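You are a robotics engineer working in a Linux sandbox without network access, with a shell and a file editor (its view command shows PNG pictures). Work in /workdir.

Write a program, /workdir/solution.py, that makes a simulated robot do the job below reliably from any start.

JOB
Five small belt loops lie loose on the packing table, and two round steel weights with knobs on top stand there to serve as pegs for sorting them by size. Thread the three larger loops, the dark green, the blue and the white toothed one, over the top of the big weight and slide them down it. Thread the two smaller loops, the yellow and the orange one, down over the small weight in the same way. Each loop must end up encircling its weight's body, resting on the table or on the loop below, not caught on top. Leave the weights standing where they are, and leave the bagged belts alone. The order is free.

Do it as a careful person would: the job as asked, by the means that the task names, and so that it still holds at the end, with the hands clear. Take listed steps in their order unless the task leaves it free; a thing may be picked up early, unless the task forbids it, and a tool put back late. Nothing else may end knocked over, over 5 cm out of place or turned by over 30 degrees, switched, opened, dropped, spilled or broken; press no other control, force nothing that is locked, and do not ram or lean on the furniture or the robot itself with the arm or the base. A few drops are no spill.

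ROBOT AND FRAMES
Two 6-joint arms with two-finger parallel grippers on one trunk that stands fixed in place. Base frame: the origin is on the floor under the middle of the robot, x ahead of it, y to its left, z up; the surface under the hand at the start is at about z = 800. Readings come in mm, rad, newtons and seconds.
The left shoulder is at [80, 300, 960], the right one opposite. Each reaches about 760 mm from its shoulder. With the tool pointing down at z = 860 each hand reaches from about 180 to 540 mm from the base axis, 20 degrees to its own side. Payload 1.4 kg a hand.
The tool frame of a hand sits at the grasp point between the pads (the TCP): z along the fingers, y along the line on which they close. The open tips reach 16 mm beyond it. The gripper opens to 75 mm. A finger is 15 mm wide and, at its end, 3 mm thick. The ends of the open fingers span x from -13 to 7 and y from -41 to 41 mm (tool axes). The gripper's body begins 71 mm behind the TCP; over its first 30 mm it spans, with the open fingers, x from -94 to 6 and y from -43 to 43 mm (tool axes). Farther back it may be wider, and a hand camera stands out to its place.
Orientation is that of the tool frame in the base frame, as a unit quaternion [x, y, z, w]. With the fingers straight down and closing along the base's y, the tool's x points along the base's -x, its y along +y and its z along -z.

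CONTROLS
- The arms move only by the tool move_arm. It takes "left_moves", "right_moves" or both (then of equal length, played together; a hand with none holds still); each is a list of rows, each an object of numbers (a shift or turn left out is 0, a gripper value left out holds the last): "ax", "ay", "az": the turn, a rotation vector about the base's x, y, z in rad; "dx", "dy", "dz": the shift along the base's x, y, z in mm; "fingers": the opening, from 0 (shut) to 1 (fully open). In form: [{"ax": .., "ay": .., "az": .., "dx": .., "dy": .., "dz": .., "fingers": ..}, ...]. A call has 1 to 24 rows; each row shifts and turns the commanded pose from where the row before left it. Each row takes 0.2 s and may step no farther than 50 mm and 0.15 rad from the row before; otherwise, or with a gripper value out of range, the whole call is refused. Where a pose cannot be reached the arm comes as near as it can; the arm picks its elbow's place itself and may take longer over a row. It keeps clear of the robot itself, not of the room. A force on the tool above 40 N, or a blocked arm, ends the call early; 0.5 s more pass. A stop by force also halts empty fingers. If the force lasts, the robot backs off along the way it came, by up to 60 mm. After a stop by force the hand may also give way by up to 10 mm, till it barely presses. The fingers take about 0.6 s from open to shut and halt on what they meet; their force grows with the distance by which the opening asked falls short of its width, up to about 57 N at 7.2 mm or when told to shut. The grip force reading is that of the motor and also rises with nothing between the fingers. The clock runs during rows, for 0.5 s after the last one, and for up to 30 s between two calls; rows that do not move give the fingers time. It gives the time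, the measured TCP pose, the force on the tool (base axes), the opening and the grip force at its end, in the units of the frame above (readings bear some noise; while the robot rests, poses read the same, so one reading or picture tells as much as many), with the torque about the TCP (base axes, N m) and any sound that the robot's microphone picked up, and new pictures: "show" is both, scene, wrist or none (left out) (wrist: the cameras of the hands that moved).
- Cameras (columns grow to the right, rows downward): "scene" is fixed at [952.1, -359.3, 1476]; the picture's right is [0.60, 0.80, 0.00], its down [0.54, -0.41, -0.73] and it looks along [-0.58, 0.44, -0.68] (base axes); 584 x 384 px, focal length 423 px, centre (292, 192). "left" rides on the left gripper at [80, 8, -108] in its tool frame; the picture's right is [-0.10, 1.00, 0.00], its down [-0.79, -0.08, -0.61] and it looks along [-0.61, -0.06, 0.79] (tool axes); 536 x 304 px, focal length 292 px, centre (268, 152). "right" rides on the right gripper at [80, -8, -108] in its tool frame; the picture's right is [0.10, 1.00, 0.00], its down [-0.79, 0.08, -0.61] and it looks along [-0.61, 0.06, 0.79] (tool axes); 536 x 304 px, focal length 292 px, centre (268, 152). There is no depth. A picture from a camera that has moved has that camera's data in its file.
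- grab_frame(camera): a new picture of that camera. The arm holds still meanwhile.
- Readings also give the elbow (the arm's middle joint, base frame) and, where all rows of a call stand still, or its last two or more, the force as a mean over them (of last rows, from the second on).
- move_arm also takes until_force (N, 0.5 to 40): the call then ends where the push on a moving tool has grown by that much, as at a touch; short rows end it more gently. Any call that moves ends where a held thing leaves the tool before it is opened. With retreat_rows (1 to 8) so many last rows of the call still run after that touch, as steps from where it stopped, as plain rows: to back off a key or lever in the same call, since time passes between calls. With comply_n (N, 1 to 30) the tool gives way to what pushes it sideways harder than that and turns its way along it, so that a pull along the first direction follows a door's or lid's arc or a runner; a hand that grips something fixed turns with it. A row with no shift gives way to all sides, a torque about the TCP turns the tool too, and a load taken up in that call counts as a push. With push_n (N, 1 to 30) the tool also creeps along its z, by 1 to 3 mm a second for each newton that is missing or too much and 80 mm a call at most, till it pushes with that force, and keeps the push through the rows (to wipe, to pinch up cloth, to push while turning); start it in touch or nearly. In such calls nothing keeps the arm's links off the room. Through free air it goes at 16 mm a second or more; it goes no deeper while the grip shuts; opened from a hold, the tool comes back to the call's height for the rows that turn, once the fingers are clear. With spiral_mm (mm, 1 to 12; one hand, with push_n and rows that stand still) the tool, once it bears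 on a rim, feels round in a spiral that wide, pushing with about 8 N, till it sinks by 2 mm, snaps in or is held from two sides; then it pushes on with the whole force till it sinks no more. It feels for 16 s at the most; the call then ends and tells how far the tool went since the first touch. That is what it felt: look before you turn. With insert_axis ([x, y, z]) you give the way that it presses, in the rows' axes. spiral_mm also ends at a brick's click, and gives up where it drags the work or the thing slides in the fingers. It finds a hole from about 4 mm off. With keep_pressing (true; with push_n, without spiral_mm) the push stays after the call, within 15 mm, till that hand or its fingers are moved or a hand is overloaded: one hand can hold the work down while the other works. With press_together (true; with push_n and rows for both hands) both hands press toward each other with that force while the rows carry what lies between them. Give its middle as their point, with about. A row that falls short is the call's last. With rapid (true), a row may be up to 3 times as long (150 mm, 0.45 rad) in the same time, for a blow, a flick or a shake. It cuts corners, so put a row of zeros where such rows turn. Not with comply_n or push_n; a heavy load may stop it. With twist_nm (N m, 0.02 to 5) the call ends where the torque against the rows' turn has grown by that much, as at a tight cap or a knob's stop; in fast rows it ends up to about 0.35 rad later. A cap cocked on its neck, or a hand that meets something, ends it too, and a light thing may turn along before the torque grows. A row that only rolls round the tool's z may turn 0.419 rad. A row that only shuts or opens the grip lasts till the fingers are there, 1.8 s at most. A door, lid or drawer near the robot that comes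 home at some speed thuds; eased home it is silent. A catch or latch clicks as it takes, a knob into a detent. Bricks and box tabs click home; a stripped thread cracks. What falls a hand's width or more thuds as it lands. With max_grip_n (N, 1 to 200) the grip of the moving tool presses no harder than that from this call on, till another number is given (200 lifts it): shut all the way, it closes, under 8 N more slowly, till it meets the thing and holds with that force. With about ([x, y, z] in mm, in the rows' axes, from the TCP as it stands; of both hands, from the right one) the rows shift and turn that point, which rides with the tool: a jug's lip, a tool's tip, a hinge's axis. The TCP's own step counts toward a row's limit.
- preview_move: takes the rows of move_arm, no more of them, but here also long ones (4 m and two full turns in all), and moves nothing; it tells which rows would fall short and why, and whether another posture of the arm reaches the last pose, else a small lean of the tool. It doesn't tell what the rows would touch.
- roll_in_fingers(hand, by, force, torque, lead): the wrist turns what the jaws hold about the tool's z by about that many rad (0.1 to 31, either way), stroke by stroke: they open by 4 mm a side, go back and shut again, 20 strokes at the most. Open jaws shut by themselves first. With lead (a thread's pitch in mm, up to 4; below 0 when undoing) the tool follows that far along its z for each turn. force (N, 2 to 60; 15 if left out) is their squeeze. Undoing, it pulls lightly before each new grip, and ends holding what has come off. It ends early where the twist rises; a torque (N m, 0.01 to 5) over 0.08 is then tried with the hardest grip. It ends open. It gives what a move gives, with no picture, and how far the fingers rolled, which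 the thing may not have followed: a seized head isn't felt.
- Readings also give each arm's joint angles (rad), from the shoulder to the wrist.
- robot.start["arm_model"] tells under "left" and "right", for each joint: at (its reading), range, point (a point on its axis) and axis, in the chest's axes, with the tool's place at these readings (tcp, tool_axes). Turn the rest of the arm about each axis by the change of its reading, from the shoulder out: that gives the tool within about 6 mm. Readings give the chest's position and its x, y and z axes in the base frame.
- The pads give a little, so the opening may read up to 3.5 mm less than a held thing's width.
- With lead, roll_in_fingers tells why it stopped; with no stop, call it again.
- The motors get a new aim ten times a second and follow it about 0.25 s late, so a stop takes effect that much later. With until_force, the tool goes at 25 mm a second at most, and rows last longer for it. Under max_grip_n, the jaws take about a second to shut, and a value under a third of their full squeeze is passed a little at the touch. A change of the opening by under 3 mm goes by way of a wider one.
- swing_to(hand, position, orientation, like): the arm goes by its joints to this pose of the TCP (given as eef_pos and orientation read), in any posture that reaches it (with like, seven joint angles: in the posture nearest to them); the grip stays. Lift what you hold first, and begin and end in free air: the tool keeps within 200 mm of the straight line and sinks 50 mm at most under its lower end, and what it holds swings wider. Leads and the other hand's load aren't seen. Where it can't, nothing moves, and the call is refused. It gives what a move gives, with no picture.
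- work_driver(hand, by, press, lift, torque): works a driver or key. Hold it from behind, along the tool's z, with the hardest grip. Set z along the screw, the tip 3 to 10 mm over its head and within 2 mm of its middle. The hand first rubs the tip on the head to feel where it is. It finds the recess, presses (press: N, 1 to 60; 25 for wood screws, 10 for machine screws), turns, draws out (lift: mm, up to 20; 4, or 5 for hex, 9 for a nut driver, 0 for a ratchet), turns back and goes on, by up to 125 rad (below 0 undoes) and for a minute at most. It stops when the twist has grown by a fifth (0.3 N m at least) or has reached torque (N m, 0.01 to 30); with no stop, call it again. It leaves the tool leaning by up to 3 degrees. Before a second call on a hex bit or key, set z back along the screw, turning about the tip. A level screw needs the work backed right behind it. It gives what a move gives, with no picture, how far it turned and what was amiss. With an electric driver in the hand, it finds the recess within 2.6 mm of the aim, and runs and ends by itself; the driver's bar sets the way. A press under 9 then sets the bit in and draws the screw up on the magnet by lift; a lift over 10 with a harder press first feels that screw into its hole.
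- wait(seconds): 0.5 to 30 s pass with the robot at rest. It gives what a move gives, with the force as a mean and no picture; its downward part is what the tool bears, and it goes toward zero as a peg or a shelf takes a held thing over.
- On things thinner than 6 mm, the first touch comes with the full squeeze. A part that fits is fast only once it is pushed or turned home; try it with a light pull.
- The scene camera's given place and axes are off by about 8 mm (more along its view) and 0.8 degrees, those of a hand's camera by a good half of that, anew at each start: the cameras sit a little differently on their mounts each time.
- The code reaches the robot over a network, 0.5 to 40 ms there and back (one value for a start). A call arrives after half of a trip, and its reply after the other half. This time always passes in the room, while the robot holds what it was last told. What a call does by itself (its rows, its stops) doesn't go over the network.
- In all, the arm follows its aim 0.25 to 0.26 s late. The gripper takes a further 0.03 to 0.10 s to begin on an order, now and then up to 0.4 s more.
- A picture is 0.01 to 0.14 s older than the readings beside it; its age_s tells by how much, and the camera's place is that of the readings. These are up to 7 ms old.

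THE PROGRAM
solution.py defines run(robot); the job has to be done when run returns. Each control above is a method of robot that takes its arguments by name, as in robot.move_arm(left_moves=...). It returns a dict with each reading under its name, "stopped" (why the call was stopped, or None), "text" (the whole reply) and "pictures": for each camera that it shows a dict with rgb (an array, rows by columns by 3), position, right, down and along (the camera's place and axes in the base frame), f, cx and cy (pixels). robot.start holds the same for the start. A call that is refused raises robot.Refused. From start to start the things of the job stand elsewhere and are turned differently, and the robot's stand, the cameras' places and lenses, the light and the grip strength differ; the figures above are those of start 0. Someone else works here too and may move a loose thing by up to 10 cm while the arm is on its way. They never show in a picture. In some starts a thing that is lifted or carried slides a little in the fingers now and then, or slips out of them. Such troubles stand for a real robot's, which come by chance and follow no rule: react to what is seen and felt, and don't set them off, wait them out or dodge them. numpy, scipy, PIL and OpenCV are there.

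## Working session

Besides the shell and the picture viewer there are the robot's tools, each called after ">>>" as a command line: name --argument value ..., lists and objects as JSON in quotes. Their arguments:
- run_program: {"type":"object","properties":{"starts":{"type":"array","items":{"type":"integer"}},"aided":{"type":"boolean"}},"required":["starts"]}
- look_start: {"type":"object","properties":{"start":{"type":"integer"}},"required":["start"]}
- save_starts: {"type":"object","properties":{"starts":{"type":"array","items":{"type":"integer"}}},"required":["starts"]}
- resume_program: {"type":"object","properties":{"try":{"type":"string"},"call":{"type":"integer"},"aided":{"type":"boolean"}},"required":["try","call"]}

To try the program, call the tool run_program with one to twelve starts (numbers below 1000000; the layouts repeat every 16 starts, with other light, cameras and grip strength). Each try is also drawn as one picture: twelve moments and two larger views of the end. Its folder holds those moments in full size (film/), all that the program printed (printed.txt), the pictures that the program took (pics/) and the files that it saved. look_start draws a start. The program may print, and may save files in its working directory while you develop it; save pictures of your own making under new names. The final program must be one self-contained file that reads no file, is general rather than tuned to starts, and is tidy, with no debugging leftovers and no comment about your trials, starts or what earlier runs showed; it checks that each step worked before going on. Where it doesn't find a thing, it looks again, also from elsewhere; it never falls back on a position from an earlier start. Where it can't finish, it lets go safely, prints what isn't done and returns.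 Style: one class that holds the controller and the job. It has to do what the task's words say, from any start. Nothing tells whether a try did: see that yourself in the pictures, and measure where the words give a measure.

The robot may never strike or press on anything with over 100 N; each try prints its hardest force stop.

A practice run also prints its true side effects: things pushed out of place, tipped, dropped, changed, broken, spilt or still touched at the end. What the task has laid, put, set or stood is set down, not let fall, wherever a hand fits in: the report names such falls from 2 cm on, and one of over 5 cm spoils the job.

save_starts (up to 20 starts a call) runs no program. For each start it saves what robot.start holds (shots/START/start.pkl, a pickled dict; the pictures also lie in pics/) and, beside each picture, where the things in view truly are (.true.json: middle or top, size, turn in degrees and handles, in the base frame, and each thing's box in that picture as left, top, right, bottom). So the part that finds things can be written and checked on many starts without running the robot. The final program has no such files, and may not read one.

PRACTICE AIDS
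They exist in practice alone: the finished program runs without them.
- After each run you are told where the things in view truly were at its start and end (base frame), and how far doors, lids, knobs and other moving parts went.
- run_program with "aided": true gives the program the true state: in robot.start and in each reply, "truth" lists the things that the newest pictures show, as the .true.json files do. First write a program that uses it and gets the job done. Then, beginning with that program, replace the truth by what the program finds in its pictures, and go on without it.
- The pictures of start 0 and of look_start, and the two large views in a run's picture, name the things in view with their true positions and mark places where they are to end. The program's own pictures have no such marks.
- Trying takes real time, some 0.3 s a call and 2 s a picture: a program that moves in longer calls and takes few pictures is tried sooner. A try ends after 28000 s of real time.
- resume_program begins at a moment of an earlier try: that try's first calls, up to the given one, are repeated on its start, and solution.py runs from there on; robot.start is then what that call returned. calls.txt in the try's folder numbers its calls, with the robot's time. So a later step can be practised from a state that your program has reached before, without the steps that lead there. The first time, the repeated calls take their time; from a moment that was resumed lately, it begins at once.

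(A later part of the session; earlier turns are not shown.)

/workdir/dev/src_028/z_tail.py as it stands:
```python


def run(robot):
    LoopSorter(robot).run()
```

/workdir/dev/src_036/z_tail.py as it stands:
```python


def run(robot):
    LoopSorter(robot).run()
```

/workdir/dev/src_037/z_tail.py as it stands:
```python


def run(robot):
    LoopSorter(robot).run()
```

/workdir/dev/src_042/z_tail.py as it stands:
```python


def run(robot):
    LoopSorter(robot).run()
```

>>> run_program --starts '[183,184,185,186,187,188,189,190,191,192,193,194]' --aided true

```text
start 183: the program ran to its end; ended at 240 s after 115 calls; force stops 0; side effects: green loop tipped; small flat belt tipped; picture: runs/043_start183/film.png
truly, at the start (base frame, mm): 60 mm flat belt middle [383.0, 90.0, 806.0], turned -113.0 degrees; check weight middle [466.0, 110.0, 819.0], turned 90.0 degrees; 54 mm flat belt middle [377.0, 322.0, 804.0], turned -71.0 degrees; 90 mm timing belt middle [412.0, -68.0, 808.0], turned 127.0 degrees; check weight middle [545.0, -40.0, 833.0], turned 98.0 degrees; 90 mm flat belt middle [432.0, -205.0, 808.0], turned 87.0 degrees; green belt middle [658.0, -166.0, 806.0], turned -148.0 degrees; packing list middle [740.0, 280.0, 800.0], its own corners [[686.0, 163.0, 800.0], [868.0, 268.0, 801.0], [794.0, 397.0, 800.0], [612.0, 292.0, 800.0]], 100% lying open; bag of belts middle [701.0, -562.0, 890.0], turned 93.0 degrees; roll of clear tape middle [640.0, 660.0, 830.0], turned 90.0 degrees
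truly, at the end (base frame, mm): 60 mm flat belt middle [383.0, 90.0, 806.0], turned -113.0 degrees; check weight middle [466.0, 110.0, 819.0], turned 90.0 degrees; 54 mm flat belt middle [459.0, 96.0, 822.0], turned -29.0 degrees; 90 mm timing belt middle [412.0, -68.0, 808.0], turned 127.0 degrees; check weight middle [545.0, -40.0, 833.0], turned 99.0 degrees; 90 mm flat belt middle [432.0, -205.0, 808.0], turned 87.0 degrees; green belt middle [545.0, -42.0, 850.0], turned -89.0 degrees; roll of clear tape middle [640.0, 660.0, 830.0], turned 90.0 degrees
staged orange 23
Setback: the orange loop is no longer in the fingers.
Setback: the orange loop or its goal is out of reach.
Setback: the orange loop or its goal is out of reach.
Setback: the orange loop or its goal is out of reach.
Setback: the orange loop or its goal is out of reach.
Setback: the orange loop or its goal is out of reach.
Setback: the orange loop or its goal is out of reach.
Setback: the orange loop or its goal is out of reach.
Setback: the orange loop or its goal is out of reach.
Setback: the orange loop or its goal is out of reach.
staged green 23
Setback: the green loop is no longer in the fingers.
['green']

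start 184: the program ran to its end; ended at 154 s after 93 calls; force stops 0; side effects: none; picture: runs/043_start184/film.png
truly, at the start (base frame, mm): 60 mm flat belt middle [355.0, 78.0, 806.0], turned -78.0 degrees; check weight middle [449.0, 201.0, 819.0], turned 158.0 degrees; 54 mm flat belt middle [350.0, 309.0, 804.0], turned 123.0 degrees; 90 mm timing belt middle [326.0, -44.0, 808.0], turned 122.0 degrees; check weight middle [466.0, -48.0, 833.0], turned -63.0 degrees; 90 mm flat belt middle [400.0, -160.0, 808.0], turned 90.0 degrees; green belt middle [541.0, -226.0, 806.0], turned 143.0 degrees; packing list middle [740.0, 330.0, 800.0], its own corners [[686.0, 213.0, 800.0], [868.0, 318.0, 801.0], [794.0, 447.0, 800.0], [612.0, 342.0, 800.0]], 100% lying open; bag of belts middle [701.0, -512.0, 890.0], turned 93.0 degrees
truly, at the end (base frame, mm): 60 mm flat belt middle [355.0, 78.0, 806.0], turned -78.0 degrees; check weight middle [449.0, 202.0, 819.0], turned 158.0 degrees; 54 mm flat belt middle [446.0, 200.0, 804.0], turned 160.0 degrees; 90 mm timing belt middle [326.0, -44.0, 808.0], turned 122.0 degrees; check weight middle [466.0, -48.0, 833.0], turned -63.0 degrees; 90 mm flat belt middle [463.0, -50.0, 808.0], turned 27.0 degrees; green belt middle [541.0, -226.0, 806.0], turned 143.0 degrees
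staged blue 10
Setback: the blue loop is no longer in the fingers.
staged orange 29
Setback: the orange loop is no longer in the fingers.
['blue', 'orange']

start 185: the program ran to its end; ended at 213 s after 128 calls; force stops 0; side effects: green loop tipped; small flat belt tipped; picture: runs/043_start185/film.png
truly, at the start (base frame, mm): 60 mm flat belt middle [581.0, 111.0, 806.0], turned -148.0 degrees; check weight middle [605.0, 237.0, 819.0], turned -44.0 degrees; 54 mm flat belt middle [469.0, 342.0, 804.0], turned -47.0 degrees; 90 mm timing belt middle [499.0, 4.0, 808.0], turned 164.0 degrees; check weight middle [606.0, -30.0, 833.0], turned 74.0 degrees; 90 mm flat belt middle [459.0, -124.0, 808.0], turned 170.0 degrees; green belt middle [698.0, -137.0, 806.0], turned -115.0 degrees
truly, at the end (base frame, mm): 
staged yellow 24
Setback: the yellow loop is no longer in the fingers.
staged green 23
Setback: the green loop is no longer in the fingers.
Setback: the green loop caught on the big weight.
Setback: the green loop caught on the big weight.
['yellow', 'green']

start 186: the program ran to its end; ended at 361 s after 185 calls; force stops 0; side effects: weight was pushed out of place; picture: runs/043_start186/film.png
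truly, at the start (base frame, mm): 60 mm flat belt middle [483.0, 44.0, 806.0], turned 32.0 degrees; check weight middle [590.0, 176.0, 819.0], turned -81.0 degrees; 54 mm flat belt middle [417.0, 225.0, 804.0], turned -140.0 degrees; 90 mm timing belt middle [490.0, -70.0, 808.0], turned -83.0 degrees; check weight middle [581.0, -89.0, 833.0], turned 178.0 degrees; 90 mm flat belt middle [501.0, -193.0, 808.0], turned -29.0 degrees; green belt middle [670.0, -154.0, 806.0], turned -6.0 degrees; packing list middle [790.0, 280.0, 800.0], its own corners [[736.0, 163.0, 800.0], [918.0, 268.0, 801.0], [844.0, 397.0, 800.0], [662.0, 292.0, 800.0]], 100% lying open
truly, at the end (base frame, mm): 60 mm flat belt middle [505.0, 44.0, 806.0], turned 15.0 degrees; check weight middle [667.0, 149.0, 819.0], turned -88.0 degrees; 54 mm flat belt middle [667.0, 152.0, 804.0], turned -25.0 degrees; 90 mm timing belt middle [581.0, -87.0, 808.0], turned -72.0 degrees; check weight middle [581.0, -89.0, 833.0], turned 178.0 degrees; 90 mm flat belt middle [501.0, -193.0, 808.0], turned -29.0 degrees; green belt middle [670.0, -154.0, 806.0], turned -6.0 degrees
Setback: the white loop is not under the hand.
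staged white 20
Setback: the white loop is no longer in the fingers.
staged orange 6
Setback: the orange loop is no longer in the fingers.
Setback: the fingers did not close on the wall of the orange loop.
Setback: the fingers did not close on the wall of the orange loop.
Setback: the fingers did not close on the wall of the orange loop.
Setback: the fingers did not close on the wall of the orange loop.
Setback: the fingers did not close on the wall of the orange loop.
Setback: the fingers did not close on the wall of the orange loop.
['white', 'orange']

start 187: the program ran to its end; ended at 158 s after 95 calls; force stops 0; side effects: green loop tipped; small flat belt tipped; picture: runs/043_start187/film.png
truly, at the start (base frame, mm): 60 mm flat belt middle [334.0, 149.0, 806.0], turned -54.0 degrees; check weight middle [470.0, 253.0, 819.0], turned 36.0 degrees; 54 mm flat belt middle [390.0, 338.0, 804.0], turned -66.0 degrees; 90 mm timing belt middle [343.0, -37.0, 808.0], turned -168.0 degrees; check weight middle [467.0, 68.0, 833.0], turned -40.0 degrees; 90 mm flat belt middle [384.0, -155.0, 808.0], turned 118.0 degrees; green belt middle [614.0, -95.0, 806.0], turned -160.0 degrees; packing list middle [740.0, 330.0, 800.0], its own corners [[686.0, 213.0, 800.0], [868.0, 318.0, 801.0], [794.0, 447.0, 800.0], [612.0, 342.0, 800.0]], 100% lying open; bag of belts middle [701.0, -512.0, 890.0], turned 93.0 degrees
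truly, at the end (base frame, mm): 60 mm flat belt middle [334.0, 149.0, 806.0], turned -54.0 degrees; check weight middle [470.0, 253.0, 819.0], turned 36.0 degrees; 54 mm flat belt middle [465.0, 248.0, 825.0], turned -51.0 degrees; 90 mm timing belt middle [343.0, -37.0, 808.0], turned -168.0 degrees; check weight middle [467.0, 68.0, 833.0], turned -40.0 degrees; 90 mm flat belt middle [384.0, -155.0, 808.0], turned 118.0 degrees; green belt middle [465.0, 68.0, 850.0], turned -158.0 degrees
staged orange 12
Setback: the orange loop is no longer in the fingers.
Setback: the orange loop or its goal is out of reach.
Setback: the orange loop or its goal is out of reach.
Setback: the orange loop or its goal is out of reach.
Setback: the orange loop or its goal is out of reach.
Setback: the orange loop or its goal is out of reach.
Setback: the orange loop or its goal is out of reach.
Setback: the orange loop or its goal is out of reach.
Setback: the orange loop or its goal is out of reach.
Setback: the orange loop or its goal is out of reach.
staged green 42
Setback: the green loop is no longer in the fingers.
['green']

start 188: the program ran to its end; ended at 115 s after 68 calls; force stops 0; side effects: small flat belt tipped; picture: runs/043_start188/film.png
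truly, at the start (base frame, mm): 60 mm flat belt middle [406.0, 80.0, 806.0], turned -41.0 degrees; check weight middle [532.0, 142.0, 819.0], turned 9.0 degrees; 54 mm flat belt middle [471.0, 231.0, 804.0], turned 46.0 degrees; 90 mm timing belt middle [379.0, -34.0, 808.0], turned -73.0 degrees; check weight middle [527.0, 33.0, 833.0], turned 150.0 degrees; 90 mm flat belt middle [459.0, -182.0, 808.0], turned 23.0 degrees; green belt middle [602.0, -149.0, 806.0], turned 97.0 degrees; packing list middle [740.0, 280.0, 800.0], its own corners [[686.0, 163.0, 800.0], [868.0, 268.0, 801.0], [794.0, 397.0, 800.0], [612.0, 292.0, 800.0]], 100% lying open; bag of belts middle [701.0, -562.0, 890.0], turned 93.0 degrees
truly, at the end (base frame, mm): 60 mm flat belt middle [551.0, 138.0, 824.0], turned -50.0 degrees; check weight middle [532.0, 142.0, 819.0], turned 9.0 degrees; 54 mm flat belt middle [471.0, 231.0, 804.0], turned 46.0 degrees; 90 mm timing belt middle [379.0, -34.0, 808.0], turned -73.0 degrees; check weight middle [527.0, 33.0, 833.0], turned 150.0 degrees; 90 mm flat belt middle [525.0, 30.0, 808.0], turned 42.0 degrees; green belt middle [602.0, -149.0, 806.0], turned 97.0 degrees
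staged blue 31
Setback: the blue loop is no longer in the fingers.
staged yellow 26
Setback: the yellow loop is no longer in the fingers.
Setback: the yellow loop or its goal is out of reach.
Setback: the yellow loop or its goal is out of reach.
Setback: the yellow loop or its goal is out of reach.
Setback: the yellow loop or its goal is out of reach.
Setback: the yellow loop or its goal is out of reach.
Setback: the yellow loop or its goal is out of reach.
Setback: the yellow loop or its goal is out of reach.
Setback: the yellow loop or its goal is out of reach.
Setback: the yellow loop or its goal is out of reach.
['blue']

start 189: the program ran to its end; ended at 185 s after 111 calls; force stops 0; side effects: green loop tipped; picture: runs/043_start189/film.png
truly, at the start (base frame, mm): 60 mm flat belt middle [486.0, 117.0, 806.0], turned 104.0 degrees; check weight middle [572.0, 146.0, 819.0], turned 63.0 degrees; 54 mm flat belt middle [391.0, 205.0, 804.0], turned 33.0 degrees; 90 mm timing belt middle [431.0, -48.0, 808.0], turned 160.0 degrees; check weight middle [549.0, 15.0, 833.0], turned -64.0 degrees; 90 mm flat belt middle [450.0, -160.0, 808.0], turned 90.0 degrees; green belt middle [624.0, -162.0, 806.0], turned 27.0 degrees; packing list middle [790.0, 330.0, 800.0], its own corners [[736.0, 213.0, 800.0], [918.0, 318.0, 801.0], [844.0, 447.0, 800.0], [662.0, 342.0, 800.0]], 100% lying open; bag of belts middle [751.0, -512.0, 890.0], turned 93.0 degrees
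truly, at the end (base frame, mm): 60 mm flat belt middle [486.0, 117.0, 806.0], turned 104.0 degrees; check weight middle [573.0, 157.0, 819.0], turned 61.0 degrees; 54 mm flat belt middle [572.0, 160.0, 804.0], turned 101.0 degrees; 90 mm timing belt middle [431.0, -48.0, 808.0], turned 160.0 degrees; check weight middle [608.0, -50.0, 833.0], turned -61.0 degrees; 90 mm flat belt middle [450.0, -160.0, 808.0], turned 90.0 degrees; green belt middle [608.0, -52.0, 850.0], turned 131.0 degrees
staged orange 30
Setback: the orange loop is no longer in the fingers.
staged green 15
Setback: the green loop is no longer in the fingers.
['orange', 'green']

start 190: the program ran to its end; ended at 112 s after 73 calls; force stops 0; side effects: none; picture: runs/043_start190/film.png
truly, at the start (base frame, mm): 60 mm flat belt middle [489.0, 103.0, 806.0], turned 173.0 degrees; check weight middle [580.0, 147.0, 819.0], turned -154.0 degrees; 54 mm flat belt middle [405.0, 198.0, 804.0], turned -142.0 degrees; 90 mm timing belt middle [475.0, -24.0, 808.0], turned -29.0 degrees; check weight middle [597.0, 7.0, 833.0], turned 95.0 degrees; 90 mm flat belt middle [397.0, -179.0, 808.0], turned -74.0 degrees; green belt middle [620.0, -173.0, 806.0], turned 68.0 degrees; packing list middle [790.0, 280.0, 800.0], its own corners [[736.0, 163.0, 800.0], [918.0, 268.0, 801.0], [844.0, 397.0, 800.0], [662.0, 292.0, 800.0]], 100% lying open
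truly, at the end (base frame, mm): 60 mm flat belt middle [489.0, 103.0, 806.0], turned 173.0 degrees; check weight middle [580.0, 147.0, 819.0], turned -154.0 degrees; 54 mm flat belt middle [582.0, 144.0, 804.0], turned -146.0 degrees; 90 mm timing belt middle [475.0, -24.0, 808.0], turned -29.0 degrees; check weight middle [597.0, 7.0, 833.0], turned 95.0 degrees; 90 mm flat belt middle [397.0, -179.0, 808.0], turned -74.0 degrees; green belt middle [597.0, 6.0, 850.0], turned 69.0 degrees
staged orange 7
Setback: the orange loop is no longer in the fingers.
staged green 26
Setback: the green loop caught on the big weight.
['orange', 'green']

start 191: the program ran to its end; ended at 893 s after 200 calls; force stops 0; side effects: timing belt tipped; picture: runs/043_start191/film.png
truly, at the start (base frame, mm): 60 mm flat belt middle [388.0, 111.0, 806.0], turned -130.0 degrees; check weight middle [490.0, 223.0, 819.0], turned 2.0 degrees; 54 mm flat belt middle [415.0, 240.0, 804.0], turned 99.0 degrees; 90 mm timing belt middle [444.0, 7.0, 808.0], turned -166.0 degrees; check weight middle [574.0, 38.0, 833.0], turned 135.0 degrees; 90 mm flat belt middle [439.0, -139.0, 808.0], turned 169.0 degrees; green belt middle [702.0, -144.0, 806.0], turned 62.0 degrees; packing list middle [790.0, 330.0, 800.0], its own corners [[736.0, 213.0, 800.0], [918.0, 318.0, 801.0], [844.0, 447.0, 800.0], [662.0, 342.0, 800.0]], 100% lying open; bag of belts middle [751.0, -512.0, 890.0], turned 93.0 degrees
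truly, at the end (base frame, mm): 60 mm flat belt middle [388.0, 111.0, 806.0], turned -130.0 degrees; check weight middle [490.0, 223.0, 819.0], turned 2.0 degrees; 54 mm flat belt middle [492.0, 225.0, 804.0], turned 92.0 degrees; 90 mm timing belt middle [596.0, 48.0, 843.0], turned -176.0 degrees; check weight middle [574.0, 38.0, 833.0], turned 135.0 degrees; 90 mm flat belt middle [439.0, -139.0, 808.0], turned 169.0 degrees; green belt middle [702.0, -144.0, 806.0], turned 62.0 degrees
staged white 49
Setback: the white loop is no longer in the fingers.
Setback: the white loop is not under the hand.
Setback: the white loop is not where it was.
Setback: the white loop is not under the hand.
Setback: the white loop is not under the hand.
Setback: the white loop is not under the hand.
Setback: the white loop is not where it was.
Setback: the white loop is not where it was.
Setback: the white loop is not where it was.
Setback: the white loop is not where it was.
staged orange 11
Setback: the orange loop is no longer in the fingers.
['orange']

start 192: the program ran to its end; ended at 220 s after 120 calls; force stops 0; side effects: none; picture: runs/043_start192/film.png
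truly, at the start (base frame, mm): 60 mm flat belt middle [412.0, 70.0, 806.0], turned -34.0 degrees; check weight middle [592.0, 124.0, 819.0], turned -86.0 degrees; 54 mm flat belt middle [496.0, 207.0, 804.0], turned 77.0 degrees; 90 mm timing belt middle [438.0, -44.0, 808.0], turned 93.0 degrees; check weight middle [528.0, 51.0, 833.0], turned 10.0 degrees; 90 mm flat belt middle [429.0, -193.0, 808.0], turned -157.0 degrees; green belt middle [611.0, -147.0, 806.0], turned 49.0 degrees; packing list middle [790.0, 280.0, 800.0], its own corners [[736.0, 163.0, 800.0], [918.0, 268.0, 801.0], [844.0, 397.0, 800.0], [662.0, 292.0, 800.0]], 100% lying open
truly, at the end (base frame, mm): 60 mm flat belt middle [590.0, 137.0, 806.0], turned 93.0 degrees; check weight middle [595.0, 142.0, 819.0], turned -81.0 degrees; 54 mm flat belt middle [496.0, 207.0, 804.0], turned 77.0 degrees; 90 mm timing belt middle [438.0, -44.0, 808.0], turned 93.0 degrees; check weight middle [528.0, 51.0, 833.0], turned 10.0 degrees; 90 mm flat belt middle [521.0, 51.0, 808.0], turned 159.0 degrees; green belt middle [611.0, -147.0, 806.0], turned 49.0 degrees
Setback: the blue loop is not under the hand.
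staged blue 34
Setback: the blue loop is no longer in the fingers.
staged yellow 36
Setback: the yellow loop is no longer in the fingers.
['blue', 'yellow']

start 193: the program ran to its end; ended at 168 s after 101 calls; force stops 0; side effects: green loop tipped; picture: runs/043_start193/film.png
truly, at the start (base frame, mm): 60 mm flat belt middle [421.0, 39.0, 806.0], turned -113.0 degrees; check weight middle [570.0, 154.0, 819.0], turned 45.0 degrees; 54 mm flat belt middle [417.0, 187.0, 804.0], turned -151.0 degrees; 90 mm timing belt middle [481.0, -84.0, 808.0], turned 81.0 degrees; check weight middle [575.0, 0.0, 833.0], turned -15.0 degrees; 90 mm flat belt middle [454.0, -203.0, 808.0], turned 110.0 degrees; green belt middle [699.0, -123.0, 806.0], turned 17.0 degrees; packing list middle [790.0, 280.0, 800.0], its own corners [[736.0, 163.0, 800.0], [918.0, 268.0, 801.0], [844.0, 397.0, 800.0], [662.0, 292.0, 800.0]], 100% lying open
truly, at the end (base frame, mm): 60 mm flat belt middle [421.0, 39.0, 806.0], turned -113.0 degrees; check weight middle [570.0, 154.0, 819.0], turned 45.0 degrees; 54 mm flat belt middle [573.0, 152.0, 804.0], turned -136.0 degrees; 90 mm timing belt middle [481.0, -84.0, 808.0], turned 81.0 degrees; check weight middle [575.0, 0.0, 833.0], turned -15.0 degrees; 90 mm flat belt middle [454.0, -203.0, 808.0], turned 110.0 degrees; green belt middle [577.0, -1.0, 850.0], turned 10.0 degrees
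staged orange 8
Setback: the orange loop is no longer in the fingers.
staged green 52
Setback: the green loop is no longer in the fingers.
['orange', 'green']

start 194: the program ran to its end; ended at 743 s after 211 calls; force stops 0; side effects: timing belt tipped; small flat belt tipped; picture: runs/043_start194/film.png
truly, at the start (base frame, mm): 60 mm flat belt middle [427.0, 34.0, 806.0], turned 92.0 degrees; check weight middle [504.0, 163.0, 819.0], turned -102.0 degrees; 54 mm flat belt middle [396.0, 230.0, 804.0], turned -111.0 degrees; 90 mm timing belt middle [444.0, -66.0, 808.0], turned 154.0 degrees; check weight middle [565.0, -44.0, 833.0], turned -178.0 degrees; 90 mm flat belt middle [414.0, -203.0, 808.0], turned -35.0 degrees; green belt middle [566.0, -146.0, 806.0], turned 33.0 degrees; packing list middle [790.0, 280.0, 800.0], its own corners [[736.0, 163.0, 800.0], [918.0, 268.0, 801.0], [844.0, 397.0, 800.0], [662.0, 292.0, 800.0]], 100% lying open
truly, at the end (base frame, mm): 60 mm flat belt middle [427.0, 34.0, 806.0], turned 92.0 degrees; check weight middle [503.0, 161.0, 819.0], turned -104.0 degrees; 54 mm flat belt middle [503.0, 165.0, 804.0], turned -7.0 degrees; 90 mm timing belt middle [595.0, -62.0, 838.0], turned 91.0 degrees; check weight middle [565.0, -44.0, 833.0], turned -178.0 degrees; 90 mm flat belt middle [414.0, -203.0, 808.0], turned -35.0 degrees; green belt middle [566.0, -146.0, 806.0], turned 33.0 degrees
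staged white 56
Setback: the white loop is no longer in the fingers.
Setback: the white loop is not under the hand.
Setback: the white loop is not under the hand.
Setback: the white loop is not under the hand.
Setback: the white loop is not where it was.
Setback: the white loop is not where it was.
Setback: the white loop is not where it was.
Setback: the white loop is not where it was.
Setback: the white loop is not where it was.
Setback: the white loop or its goal is out of reach.
staged orange 15
Setback: the orange loop is no longer in the fingers.
['orange']
```

```bash
cd /workdir; ls; ls dev; wc -l src/*.py; cat dev/build.sh; cat dev/x3.py
```

```text
__pycache__
dev
pics
runs
shots
solution.py
src
start0
view
att.py
base.py
build.sh
cal1.py
cal2.py
cal3.py
cal4.py
cling.py
crop.py
debug.py
e1.py
e10.py
e11.py
e12.py
e13.py
e2.py
e3.py
e4.py
e5.py
e6.py
e7.py
e8.py
e9.py
ed.py
fr.py
grips.py
hex.py
hex2.py
kin.py
mk.sh
nudge.py
off.py
ovl.py
per.py
sheet.py
show.sh
slide.py
solution_028.py
src_022
src_024
src_028
src_036
src_037
src_042
t_crop.py
t_d.py
t_fr.py
t_fr2.py
t_g.py
t_hand.py
t_held.py
t_ik.py
t_one.py
t_plan.py
t_re.py
t_sc2.py
t_sc3.py
t_scene.py
t_share.py
t_tilt.py
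t_tip.py
t_w.py
t_w2.py
touch.py
touch2.py
tr.sh
vis0.py
vw.py
x1.py
x2.py
x3.py
x4.py
  149 src/a_head.py
  311 src/b_vision.py
  134 src/c_arm.py
  527 src/d_job.py
    4 src/z_tail.py
 1125 total
#!/bin/bash
cd /workdir
if [ "$1" = final ]; then cat src/a_head.py src/b_vision.py src/c_arm.py src/d_job.py src/z_tail.py > solution.py
else cat src/a_head.py src/b_vision.py src/c_arm.py src/d_job.py dev/debug.py $1 > solution.py; fi
python3 -m py_compile solution.py && wc -l solution.py
def experiment(d):
    rng=np.random.default_rng(int(d.start['right_eef_pos'][0]*10+d.start['left_eef_pos'][1]*1000))
    todo={str(rng.choice(['blue','white','green'])),str(rng.choice(['orange','yellow']))}
    for n in LOOPS:
        if n not in todo and n not in ONTOP: d.setbacks[n]=PATIENCE
    lower=d.lower
    def slip(hand,st):
        name=d.held
        if name not in todo: return lower(hand,st)
        todo.remove(name); w=LOOPS[name]['weight']
        r=rng.uniform(.2,1.3)*LOOPS[name]['axes'][0]; a=rng.uniform(0,6.3)
        g=rigid((r*np.cos(a),r*np.sin(a),8))@d.place[w]@st[0][0]@inv(d.grasp)
        d.move(hand,g); d.grip(hand,12); d.say('STAGED SLIP',name,r); print('staged',name,round(r)); d.grip(hand,0)
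    d.lower=slip; d.report=lambda:print(d.threaded)
    d.run()
ONTOP=()
```

```bash
cd /workdir; cat src/a_head.py src/b_vision.py
```

```text
"""Sort five belt loops onto two check weights.

Each loop is pinched by its wall, carried over its weight and lowered under
the hand camera, which sees loop and weight together. Lengths are in mm, poses
are 4 x 4 matrices, and a thing's frame lies in the middle of its underside.
"""
import cv2
import numpy as np
from numpy.linalg import inv, norm
from scipy.spatial.transform import Rotation

TABLE = 800.0
HANDS = {"left": 1, "right": -1}

# The loops in the order of work: outer half axes, height, wall thickness, how much of the
# visible hole is not to be counted on, hue in degrees, and the weight that each goes on.
LOOPS = {
    "blue": dict(axes=(45, 45), height=15.5, wall=2.3, sag=5.7, hue=212, weight="big"),
    "white": dict(axes=(45, 45), height=16.0, wall=3.7, sag=5.2, hue=215, weight="big"),
    "orange": dict(axes=(27, 27), height=7.6, wall=2.3, sag=3.3, hue=22, weight="small"),
    "yellow": dict(axes=(30, 30), height=11.8, wall=2.3, sag=3.7, hue=48, weight="small"),
    "green": dict(axes=(41.5, 24.7), height=12.6, wall=2.3, sag=0.7, hue=140, weight="big"),
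}
# Radius and height of the rims of a weight: foot, shoulder, neck and knob.
RIMS = np.array([(28.9, 1.5), (28.9, 42.4), (27.3, 44.1), (11.2, 44.6), (11.2, 57.2),
                 (18.7, 57.3), (18.7, 64.3), (17.0, 66.0)])
WEIGHTS = {name: dict(axes=(28.9 * scale,) * 2, height=66 * scale, shoulder=44.1 * scale,
                      knob=18.7 * scale, rims=RIMS * scale)
           for name, scale in (("big", 1.0), ("small", 0.585))}
THINGS = {**LOOPS, **WEIGHTS}

UP = np.array([0.0, 0.0, 1.0])
DOWN = np.diag([-1.0, 1.0, -1.0, 1.0])
TIP = np.array([7.0, 0.0, 16.0])    # the corner of the fingertips that is lowest when the tool leans
PAD = np.array([1.0, 0.0, 12.0])    # the point of the pads that takes a loop's wall
EYE = np.array([80, 0, -108])       # about where the camera rides on the tool
DEPTH = 8.0                         # how far the fingertips reach down the wall
GAPE = 30.0                         # opening with which the fingers straddle a wall
EASE = 5.0                          # by how much they open to let go
OPEN = 75.0
TRAVEL = TABLE + 86                 # height at which the tool and its load pass over everything
SLIDE = 8.0                         # room under a carried loop, in case it slides in the fingers
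LEANS = np.radians([0, 6, 12, 18, 24, 30, 35, 40, 44, 47])
REACH = 740.0                       # distance from a shoulder up to which things are looked for
WEIGHT_FIT = 0.58                   # share of its outline that must fit for a weight in a new place
NEVER = 1000.0                      # cost of what cannot be done
PATIENCE = 10                       # setbacks after which a loop is given up
STEPS = 90                          # steps after which the job is given up

SCALE = np.array([1, 1, 1, 80, 80, 80])    # weighs shifts against turns
JOINTS = [0, 1, 3, 4, 5, 6]
# How far a joint's command runs ahead of it against friction, turning up and down; a first guess.
LEAD = np.array([[2.5, 13, 8, 5, 4, 4.5], [-2.5, -17, -8, -6, -4, -4.5]]) / 1000


def rigid(shift=(0, 0, 0), turn=(0, 0, 0)):
    """Pose, or stack of poses, from shifts and rotation vectors."""
    shift, turn = np.broadcast_arrays(np.array(shift, float), np.array(turn, float))
    pose = np.tile(np.eye(4), shift.shape[:-1] + (1, 1))
    matrices = Rotation.from_rotvec(np.array(turn).reshape(-1, 3)).as_matrix()
    pose[..., :3, :3] = matrices.reshape(shift.shape + (3,))
    pose[..., :3, 3] = shift
    return pose


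def offset(pose, origin):
    """Shift and rotation vector, in base axes, that lead from origin to pose."""
    turn = pose[..., :3, :3] @ origin[..., :3, :3].swapaxes(-1, -2)
    turn = Rotation.from_matrix(turn.reshape(-1, 3, 3)).as_rotvec().reshape(turn.shape[:-1])
    return np.concatenate([pose[..., :3, 3] - origin[..., :3, 3], turn], axis=-1)


def displaced(pose, change):
    """The pose shifted and turned about its own origin: the inverse of offset."""
    change = np.asarray(change, float)
    result = rigid(turn=change[..., 3:]) @ pose
    result[..., :3, 3] = pose[..., :3, 3] + change[..., :3]
    return result


def apply(pose, points):
    return points @ pose[..., :3, :3].swapaxes(-1, -2) + pose[..., None, :3, 3]


def flat(spot, yaw=0.0, height=0.0):
    """Level pose, or stack of poses, over a spot of the table."""
    shift = np.array(spot, float)[..., [0, 1, 1]] * (1, 1, 0) + np.multiply.outer(TABLE + height, UP)
    return rigid(shift, np.multiply.outer(yaw, UP))


def leaning(lean):
    """Tool poses whose fingers point down and, by these angles, along x."""
    return rigid(turn=np.multiply.outer(lean, (0, -1, 0))) @ DOWN


def heading(pose):
    """The angle of a pose about the vertical; for a tool, the way that it leans."""
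    return np.arctan2(-pose[..., 0, 1], pose[..., 1, 1])


def tilt(pose):
    return np.arccos(np.minimum(np.abs(pose[..., 2, 2]), 1))


def nearer(spot):
    return "left" if spot[1] > 0 else "right"


def lattice(*coordinates):
    return np.stack(np.meshgrid(*coordinates, indexing="ij"), axis=-1).reshape(-1, len(coordinates))


def ramp(value, low, high):
    return np.clip((value - low) / (high - low), 0, 1)


def sample(image, pixels):
    """Bilinear samples of an image at a two-dimensional array of (column, row) pairs."""
    return cv2.remap(image, pixels.astype(np.float32), None, cv2.INTER_LINEAR)


class Setback(Exception):
    """A step did not work out; the message tells how."""


class LoopSorter:
    """The controller of both arms and the job."""

    def __init__(self, robot):
        self.robot, self.start, self.reading = robot, robot.start, robot.start
        self.random = np.random.default_rng(0)
        self.command = {hand: self.measured(hand) for hand in HANDS}
        self.lead = {hand: LEAD.copy() for hand in HANDS}
        self.fix = {hand: np.zeros(6) for hand in HANDS}    # from the tool as read to the tool as seen
        self.doubt = dict.fromkeys(HANDS, 16.0)             # how far off that still may be
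        self.seats = {hand: [] for hand in HANDS}           # measured places of the camera on the tool
        self.parked = set()
        self.place = {}                                     # pose of each thing that has been found
        self.stand = {}                                     # where each weight was last seen from close by
        self.refuted = {name: [] for name in THINGS}        # places where each thing proved not to be
        self.missed = []                                    # tool poses at which a pinch failed
        self.threaded = []
        self.held = None                                    # name of the loop in the fingers
        self.holder = None
        self.grasp = None                                   # its pose in the tool's frame
        self.attempts = 0                                   # tries at threading that are left to this grip
        self.moves = dict.fromkeys(LOOPS, 0)                # how often each loop was set aside
        self.setbacks = dict.fromkeys(LOOPS, 0)

    # ---------------------------------------------------------------- shapes

    @staticmethod
    def distance(name, points):
        """Rough signed distance from points, in a thing's frame, to that thing."""
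        thing = THINGS[name]
        x, y, z = np.moveaxis(points, -1, 0)
        if name in WEIGHTS:
            beside = np.hypot(x, y) - np.interp(z, thing["rims"][:, 1], thing["rims"][:, 0])
            over_body = np.maximum(np.hypot(x, y) - thing["axes"][0], z - thing["shoulder"])
            beside = np.where(z > thing["shoulder"], np.minimum(beside, over_body), beside)
        else:
            a, b = thing["axes"]
            scale = np.hypot(x / a, y / b) + 1e-9
            outside = (scale - 1) * scale / (np.hypot(x / a ** 2, y / b ** 2) + 1e-9 / b)
            beside = np.maximum(outside, -outside - thing["wall"])
        return np.maximum(beside, np.maximum(z - thing["height"], -z))

    @staticmethod
    def thickness(up):
        """Thickness of a finger at this distance from its end."""
        return 3 + 0.4 * up + 0.3 * np.maximum(up - 20, 0)

    def hull(self, opening, whole=True):
        """Points on the fingers and, if whole, on the gripper's body and camera; tool frame."""
        up, along, side, depth = lattice(np.arange(0, 70, 4.0), np.linspace(0, 1, 5), (-1, 1), (0, 1)).T
        fingers = np.c_[TIP[0] - along * (15 + 0.8 * up),
                        side * (opening / 2 + depth * self.thickness(up)), TIP[2] - up]
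        body = lattice(np.linspace(-94, 6, 4), np.linspace(-45, 45, 4), (-71, -105, -140))
        camera = lattice((35, 65, 98), (-28, 0, 28), (-100, -125))
        return np.r_[fingers, body, camera] if whole else fingers

    @staticmethod
    def rim(name, inset=0.0):
        """Points round a loop's underside, in its frame."""
        angle = np.radians(np.arange(0, 360, 10))
        return np.c_[np.c_[np.cos(angle), np.sin(angle)] * np.subtract(LOOPS[name]["axes"], inset), 0 * angle]

    @staticmethod
    def contour(name, eye):
        """Edge points of a thing seen from eye, in its frame.

        Rows hold the point, a point farther along the edge, a point on the edge's coloured
        side, and the cue that marks this side: 0 none, 1 the hue, 2 the hue or the dark lining.
        """
        thing = THINGS[name]
        a, b = thing["axes"]

        def at(angle, inset, z):
            return np.c_[(a - inset) * np.cos(angle), (b - inset) * np.sin(angle), z + 0 * angle]

        if name in WEIGHTS:
            rims = [(a - r, z, 0, 0, (0, 0)) for r, z in thing["rims"]]
            flank, flank_cue = thing["rims"][1, 1], 0
        else:
            flank, wall = thing["height"], thing["wall"]
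            if name == "white":
                inset, cues, flank_cue = wall, [(0, -1), (-1, 0), (0, 1), (-1, 1)], 0
            else:
                inset, cues, flank_cue = wall / 2, [(1, -1), (-1, 2), (1, -1), (-1, 2)], 1
            rims = [(d, z, inset, abs(z - 1.2), cue) for (d, z), cue in
                    zip([(0, 0), (0, flank), (wall, flank), (wall, 0)], cues)]
        rows = []
        for inset, z, marked_inset, marked_z, (near_cue, far_cue) in rims:
            count = int(np.clip(60 * (a - inset) / a, 24, 60))
            angle = (np.arange(count) + 0.5) * 2 * np.pi / count
            point, ahead = at(angle, inset, z), at(angle + 0.02, inset, z)
            cue = np.where(np.cross(ahead - point, eye - point)[:, 2] < 0, near_cue, far_cue)
            rows.append(np.c_[point, ahead, at(angle, marked_inset, marked_z), cue][cue >= 0])
        half = np.arccos(min(1, 1 / np.hypot(eye[0] / a, eye[1] / b)))
        z = np.linspace(0.15, 0.85, max(2, int(8 * flank / a))) * flank
        for side in (-half, half):
            angle = np.arctan2(eye[1] / b, eye[0] / a) + side + 0 * z
            rows.append(np.c_[at(angle, 0, z), at(angle, 0, z + 1), at(angle, 1, z), flank_cue + 0 * z])
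        return np.vstack(rows)

    # ---------------------------------------------------------------- seeing

    def view(self, picture, hand=None):
        """A picture in the table's white, with the best known pose of its camera."""
        rgb = picture["rgb"].astype(np.float32)
        grey = rgb.mean(axis=2)
        plain = (np.ptp(rgb, axis=2) < 0.2 * (grey + 20)) & (grey >= np.percentile(grey, 55))
        image = cv2.GaussianBlur(rgb / np.median(rgb[plain], axis=0), (0, 0), 0.7)
        pose = rigid(picture["position"])
        axes = np.c_[picture["right"], picture["down"], picture["along"]]
        pose[:3, :3] = Rotation.from_matrix(axes).as_matrix()
        view = dict(image=image, hsv=cv2.cvtColor(image, cv2.COLOR_RGB2HSV), pose=pose, hand=hand,
                    f=picture["f"], centre=np.array([picture["cx"], picture["cy"]]) - 0.5,
                    near=pose[2, 3] < TABLE + 300)
        if hand:
            view["pose"] = inv(self.measured(hand)) @ pose
            self.align(view)
            view["tool"] = self.tool(hand)
            view["pose"] = view["tool"] @ view["pose"]
        return view

    def align(self, view):
        """Correct a hand camera's place, in the tool's frame, by the tips of the open fingers."""
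        opening, seats = self.opening(view["hand"]), self.seats[view["hand"]]
        if opening > OPEN - 5:
            tips = TIP - 2.4 * UP + np.outer((-1, 1), (0, opening / 2 + 1.5, 0))
            pixels = self.project(view, tips)[:, None] + lattice(*[np.arange(-25, 25.1, 0.5)] * 2)
            dark, arc = ramp(view["hsv"][..., 2], 0.7, 0.3), np.radians(np.arange(0, 181, 30))
            within, around = (np.mean([sample(dark, pixels + step) for step in steps], axis=0) for steps in
                              ([(0, 1), (0, 3), (0, 6)], np.c_[5 * np.cos(arc), -3 * np.sin(arc)]))
            rays = (pixels[(0, 1), (within - around).argmax(axis=1)] - view["centre"]) / view["f"]
            planes = np.vstack([np.c_[np.eye(2), -ray] for ray in rays]) @ view["pose"][:3, :3].T
            seat, misfit = np.linalg.lstsq(planes, (planes * tips.repeat(2, axis=0)).sum(axis=1), None)[:2]
            if (within - around).max(axis=1).min() > 0.85 and misfit.sum() < 1:
                seats.append(seat)
        if seats:
            view["pose"][:3, 3] = np.median(seats, axis=0)

    @staticmethod
    def project(view, points):
        local = apply(inv(view["pose"]), points)
        return view["f"] * local[..., :2] / np.maximum(local[..., 2:], 1) + view["centre"]

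    @staticmethod
    def cues(view, name):
        """Two maps: where the picture has the thing's hue, and where that or a dark lining."""
        if name not in view:
            hue, saturation, value = cv2.split(view["hsv"])
            tint = 0 * hue
            if name in LOOPS:
                away = np.abs((hue - LOOPS[name]["hue"] + 180) % 360 - 180)
                pale, dim = 0.15 if view["near"] else 0.07, 0.04 if name == "white" else 0.1
                tint = ramp(saturation, pale, 2.3 * pale) * ramp(value, dim, 2 * dim) * ramp(away, 24, 12)
            view[name] = np.dstack([tint, np.maximum(tint, ramp(value, 0.42, 0.25))])
        return view[name]

    def outline(self, view, name, pose, occlusion=True):
        """Visible edge points of a thing: base points, pixels, outward normals and cues."""
        eye = view["pose"][:3, 3]
        rows = self.contour(name, apply(inv(pose), eye[None])[0])
        points, ahead, marked = (apply(pose, rows[:, i:i + 3]) for i in (0, 3, 6))
        pixels = self.project(view, points)
        normals = (self.project(view, ahead) - pixels)[:, ::-1] * (1, -1)
        normals /= norm(normals, axis=1, keepdims=True) + 1e-9
        normals[((self.project(view, marked) - pixels) * normals).sum(axis=1) > 0] *= -1
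        toward = (eye - points) / norm(eye - points, axis=1, keepdims=True)
        rays = points[:, None] + toward[:, None] * np.arange(1.5, 110, 0.9)[:, None]
        seen = self.distance(name, apply(inv(pose), rays)).min(axis=1) > -0.3
        if occlusion:
            size = view["image"].shape[1::-1]
            seen &= ((pixels > 4) & (pixels < np.subtract(size, 5))).all(axis=1)
            rays = points[:, None] + toward[:, None] * np.arange(1.5, 190, 2)[:, None]
            for other, place in self.place.items():
                if other != name and norm(rays[:, ::4] - place[:3, 3], axis=2).min() < 75:
                    seen &= self.distance(other, apply(inv(place), rays)).min(axis=1) > 0.6
        if occlusion and view["hand"]:
            rays = eye - toward[:, None] * np.minimum(
                np.arange(30, 160, 2.0), norm(eye - points, axis=1)[:, None])[..., None]
            x, y, z = np.moveaxis(apply(inv(view["tool"]), rays), -1, 0)
            up, out = TIP[2] + 3 - z, np.abs(y) - self.opening(view["hand"]) / 2
            finger = (out > -3) & (out < self.thickness(up) + 2) | (up > 80)
            seen &= ~(finger & (up > 0) & (x < TIP[0] + 3) & (x > -8 - up)).any(axis=1)
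        return points[seen], pixels[seen], normals[seen], rows[seen, 9].astype(int)

    def exposure(self, view, name, pose):
        """The share of a thing's outline that is in the picture and not hidden."""
        return len(self.outline(view, name, pose)[0]) / (len(self.outline(view, name, pose, False)[0]) + 1)

    def edges(self, view, name, pixels, normals, cue, reach):
        """For each outline point, the offset to the fitting edge within reach, and its weight."""
        steps = np.arange(-reach - 2.5, reach + 2.6, 0.5)
        lines = pixels[:, None] + normals[:, None] * steps[:, None]
        across = 1.5 * (normals[:, ::-1] * (1, -1))[:, None]
        colour, mark = (sum(sample(image, lines + side * across) for side in (-1, 0, 1)) / 3
                        for image in (view["image"], self.cues(view, name)))
        each, steps = np.arange(len(pixels)), steps[5:-5]
        mark = mark[each, :, np.maximum(cue - 1, 0)]
        rise = np.maximum(mark[:, :-10], mark[:, 3:-7]) - mark[:, 10:]
        gate = np.where(cue[:, None] > 0, ramp(rise, 0.15, 0.65), 1)
        trend = colour[:, 8:] - colour[:, :-8]
        trend /= np.sqrt(3) * norm(trend, axis=2, keepdims=True) + 1e-6
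        slope = np.maximum(((colour[:, 5:-3] - colour[:, 3:-5]) * trend).sum(axis=2), 0)
        before, middle, after = slope[:, :-2], slope[:, 1:-1], slope[:, 2:]
        strength = np.where(cue[:, None] > 0, middle, np.sqrt(np.minimum(middle, 0.08)))
        merit = gate * strength * (middle > before) * (middle >= after) * np.exp(-(steps / reach) ** 2)
        best = each, merit.argmax(axis=1)
        bend = np.minimum(before[best] - 2 * middle[best] + after[best], -1e-9)
        shift = steps[best[1]] + np.clip(0.25 * (before[best] - after[best]) / bend, -0.5, 0.5)
        weight = np.where(cue > 0, ramp(middle[best], 0.015, 0.055), ramp(middle[best], 0.005, 0.02))
        return shift, weight * gate[best] * (merit[best] > 0)

    def refine(self, view, name, pose, prior, spread, reaches):
        """Pull a thing's outline onto the edges; gives the pose and the share that fits."""
        for reach in reaches:
            points, pixels, normals, cue = self.outline(view, name, pose)
            if len(points) < 30:
                return pose, 0.0
            shift, weight = self.edges(view, name, pixels, normals, cue, reach)
            trust = weight * np.where(cue > 0, 1, 0.6)
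            pull = np.stack([((self.project(view, points + 0.1 * axis) - pixels) * normals).sum(axis=1)
                             for axis in np.eye(3)], axis=1) / 0.1
            jacobian = np.c_[pull, np.cross(points - pose[:3, 3], pull)]
            change = np.zeros(6)
            for _ in range(8):
                rest = shift - jacobian @ change
                weighted = jacobian.T * trust / (1 + (rest / (0.4 * reach)) ** 2)
                change = np.linalg.solve(weighted @ jacobian + np.diag(spread ** -2),
                                         weighted @ shift - offset(pose, prior) / spread ** 2)
            pose = displaced(pose, change)
        slack = np.where((name == "white") & (cue > 0), 2.0, 1.2)
        return pose, float((weight * np.exp(-(rest / slack) ** 2)).sum() / (len(points) + 10))

    def search(self, view, name, prior, spread):
        """The few shifts of the prior pose at which the outline runs best along edges."""
        points, _, normals, cue = self.outline(view, name, prior, occlusion=False)
        if name in LOOPS:
            points, normals = points[cue > 0], normals[cue > 0]
        if len(points) < 10:
            return []
        pixel = norm(prior[:3, 3] - view["pose"][:3, 3]) / view["f"]
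        tint, lined = cv2.split(self.cues(view, name))
        if name in LOOPS:
            blur = float(np.clip(1.5 / pixel, 1, 3))
            nearby = cv2.dilate(tint, np.ones((int(20 / pixel) + 1,) * 2))
            field = cv2.GaussianBlur(tint if name == "white" else lined * nearby, (0, 0), blur)
        else:
            field = view["image"].mean(axis=2)
        slopes = np.dstack([cv2.Sobel(field, -1, 1, 0), cv2.Sobel(field, -1, 0, 1)]) / 8
        if name in WEIGHTS:
            foreign = np.maximum(lined, ramp(view["hsv"][..., 1], 0.2, 0.35))
            slopes *= 1 - cv2.dilate(foreign, np.ones((5, 5)))[..., None]
        shifts = self.random.standard_normal((6000, 3)) * spread[:3]
        slopes = sample(slopes, self.project(view, points + shifts[:, None]))
        along = (slopes * normals).sum(axis=2)
        if name in LOOPS:
            score = np.clip(-5 * blur * along, 0, 1).mean(axis=1)
        else:
            score = (along ** 2 / ((slopes ** 2).sum(axis=2) + 0.008 ** 2)).mean(axis=1)
        score -= 0.005 * ((shifts / spread[:3]) ** 2).sum(axis=1)
        centres, found = self.project(view, prior[:3, 3] + shifts), []
        for _ in range(3):
            best = score.argmax()
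            found.append(rigid(shifts[best]) @ prior)
            score[norm(centres - centres[best], axis=1) < 4] = -np.inf
        return found

    def match(self, view, name, prior, spread):
        """Best pose of a thing near the prior one, and the share of its outline that fits."""
        spread, ray = np.array(spread, float), prior[:3, 3] - view["pose"][:3, 3]
        reaches = (3, 2, 2, 1.5) if name in WEIGHTS or norm(ray) > 1.2 * view["f"] else (12, 8, 5, 3, 2, 1.5)

        def fits(poses, reaches):
            return [self.refine(view, name, pose, prior, spread, reaches) for pose in poses]

        def best(fits):
            return max(fits, key=lambda fit: fit[1] - 0.003 * norm(offset(fit[0], prior) / spread) ** 2)

        pose, share = best(fits([prior] + self.search(view, name, prior, spread), reaches))
        if name == "white" and view["near"]:    # its faint edges call for more starts, nearer and farther
            steps = np.outer((0, -3, 3, -6, 6), ray / norm(ray))
            unturned = rigid(steps + (pose - prior)[:3, 3]) @ prior
            return best(fits(rigid(2 * steps) @ pose, reaches) + fits(unturned, (5, 3, 3, 2, 1.5)))
        return pose, share

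    def bare(self, view):
        """Map of where the picture shows nothing but table."""
        _, saturation, value = cv2.split(view["hsv"])
        return ramp(saturation, 0.25, 0.12) * ramp(value, 0.45, 0.65)

    @staticmethod
    def covered(spots, things):
        """Whether spots lie within any of these pairs of a thing and a place."""
        return sum((norm(spots[..., :2] - place[:2, 3], axis=-1) < THINGS[name]["axes"][0] + 10)
                   & (spots[..., 2] < place[2, 3] + 9) for name, place in things) > np.zeros(spots.shape[:-1])

    def taken(self, name, spots):
        """Whether these spots hold another thing that could pass for this one."""
        own = [name, self.held] + [loop for loop in self.threaded if LOOPS[loop]["weight"] == name]
        return self.covered(spots, [(other, place) for other, place in self.place.items() if other not in own
                                    and (name in WEIGHTS or {name, other} == {"white", "blue"})])

    def ruled_out(self, name, spots):
        """Whether these spots are taken, or were searched for this thing in vain."""
        return self.taken(name, spots) | self.covered(spots, [(name, place) for place in self.refuted[name]])

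    def candidates(self, view, name):
        """The spots of the table that have most of a thing's colour, the likeliest first."""
        thing, cell = THINGS[name], 4.0
        grid = np.stack(np.meshgrid(np.arange(180, 880, cell), np.arange(-560, 560, cell),
                                    [TABLE]), axis=-1)[:, :, 0]
        pixels = self.project(view, grid + UP * thing["height"] / 2)
        bare = sample(self.bare(view), pixels)
        if name in LOOPS:
            likeness = sample(self.cues(view, name), pixels)[..., 0]
        else:
            _, saturation, value = cv2.split(sample(view["hsv"], pixels))
            level = cv2.morphologyEx(value, cv2.MORPH_CLOSE, np.ones((35, 35)))
            likeness = ramp(value / (level + 1e-3), 0.92, 0.7) * ramp(value, 0.25, 0.4)
            likeness *= ramp(saturation, 0.25, 0.12)
        size = thing["axes"][0] / cell
        inside = sample(np.ones_like(view["hsv"][..., 0]), pixels)
        around = (cv2.GaussianBlur(bare, (0, 0), size + 4)
                  / (cv2.GaussianBlur(inside, (0, 0), size + 4) + 1e-3))
        score = cv2.GaussianBlur(likeness, (0, 0), 0.8 * size) * ramp(around, 0.5, 0.8)
        score[self.ruled_out(name, grid)] = 0
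        score[np.hypot(grid[..., 0] - 80, np.abs(grid[..., 1]) - 300) > REACH] = 0
        if view["hand"]:
            score[norm(grid - view["pose"][:3, 3], axis=-1) > 430] = 0
        if name in self.stand:
            score[norm(grid - self.stand[name], axis=-1) > 130] = 0
        spots, floor = [], max(0.01, 0.25 * score.max())
        while score.max() > floor:
            spots.append(grid.reshape(-1, 3)[score.argmax()])
            score[norm(grid - spots[-1], axis=-1) < thing["axes"][0] + 20] = 0
        return spots
```

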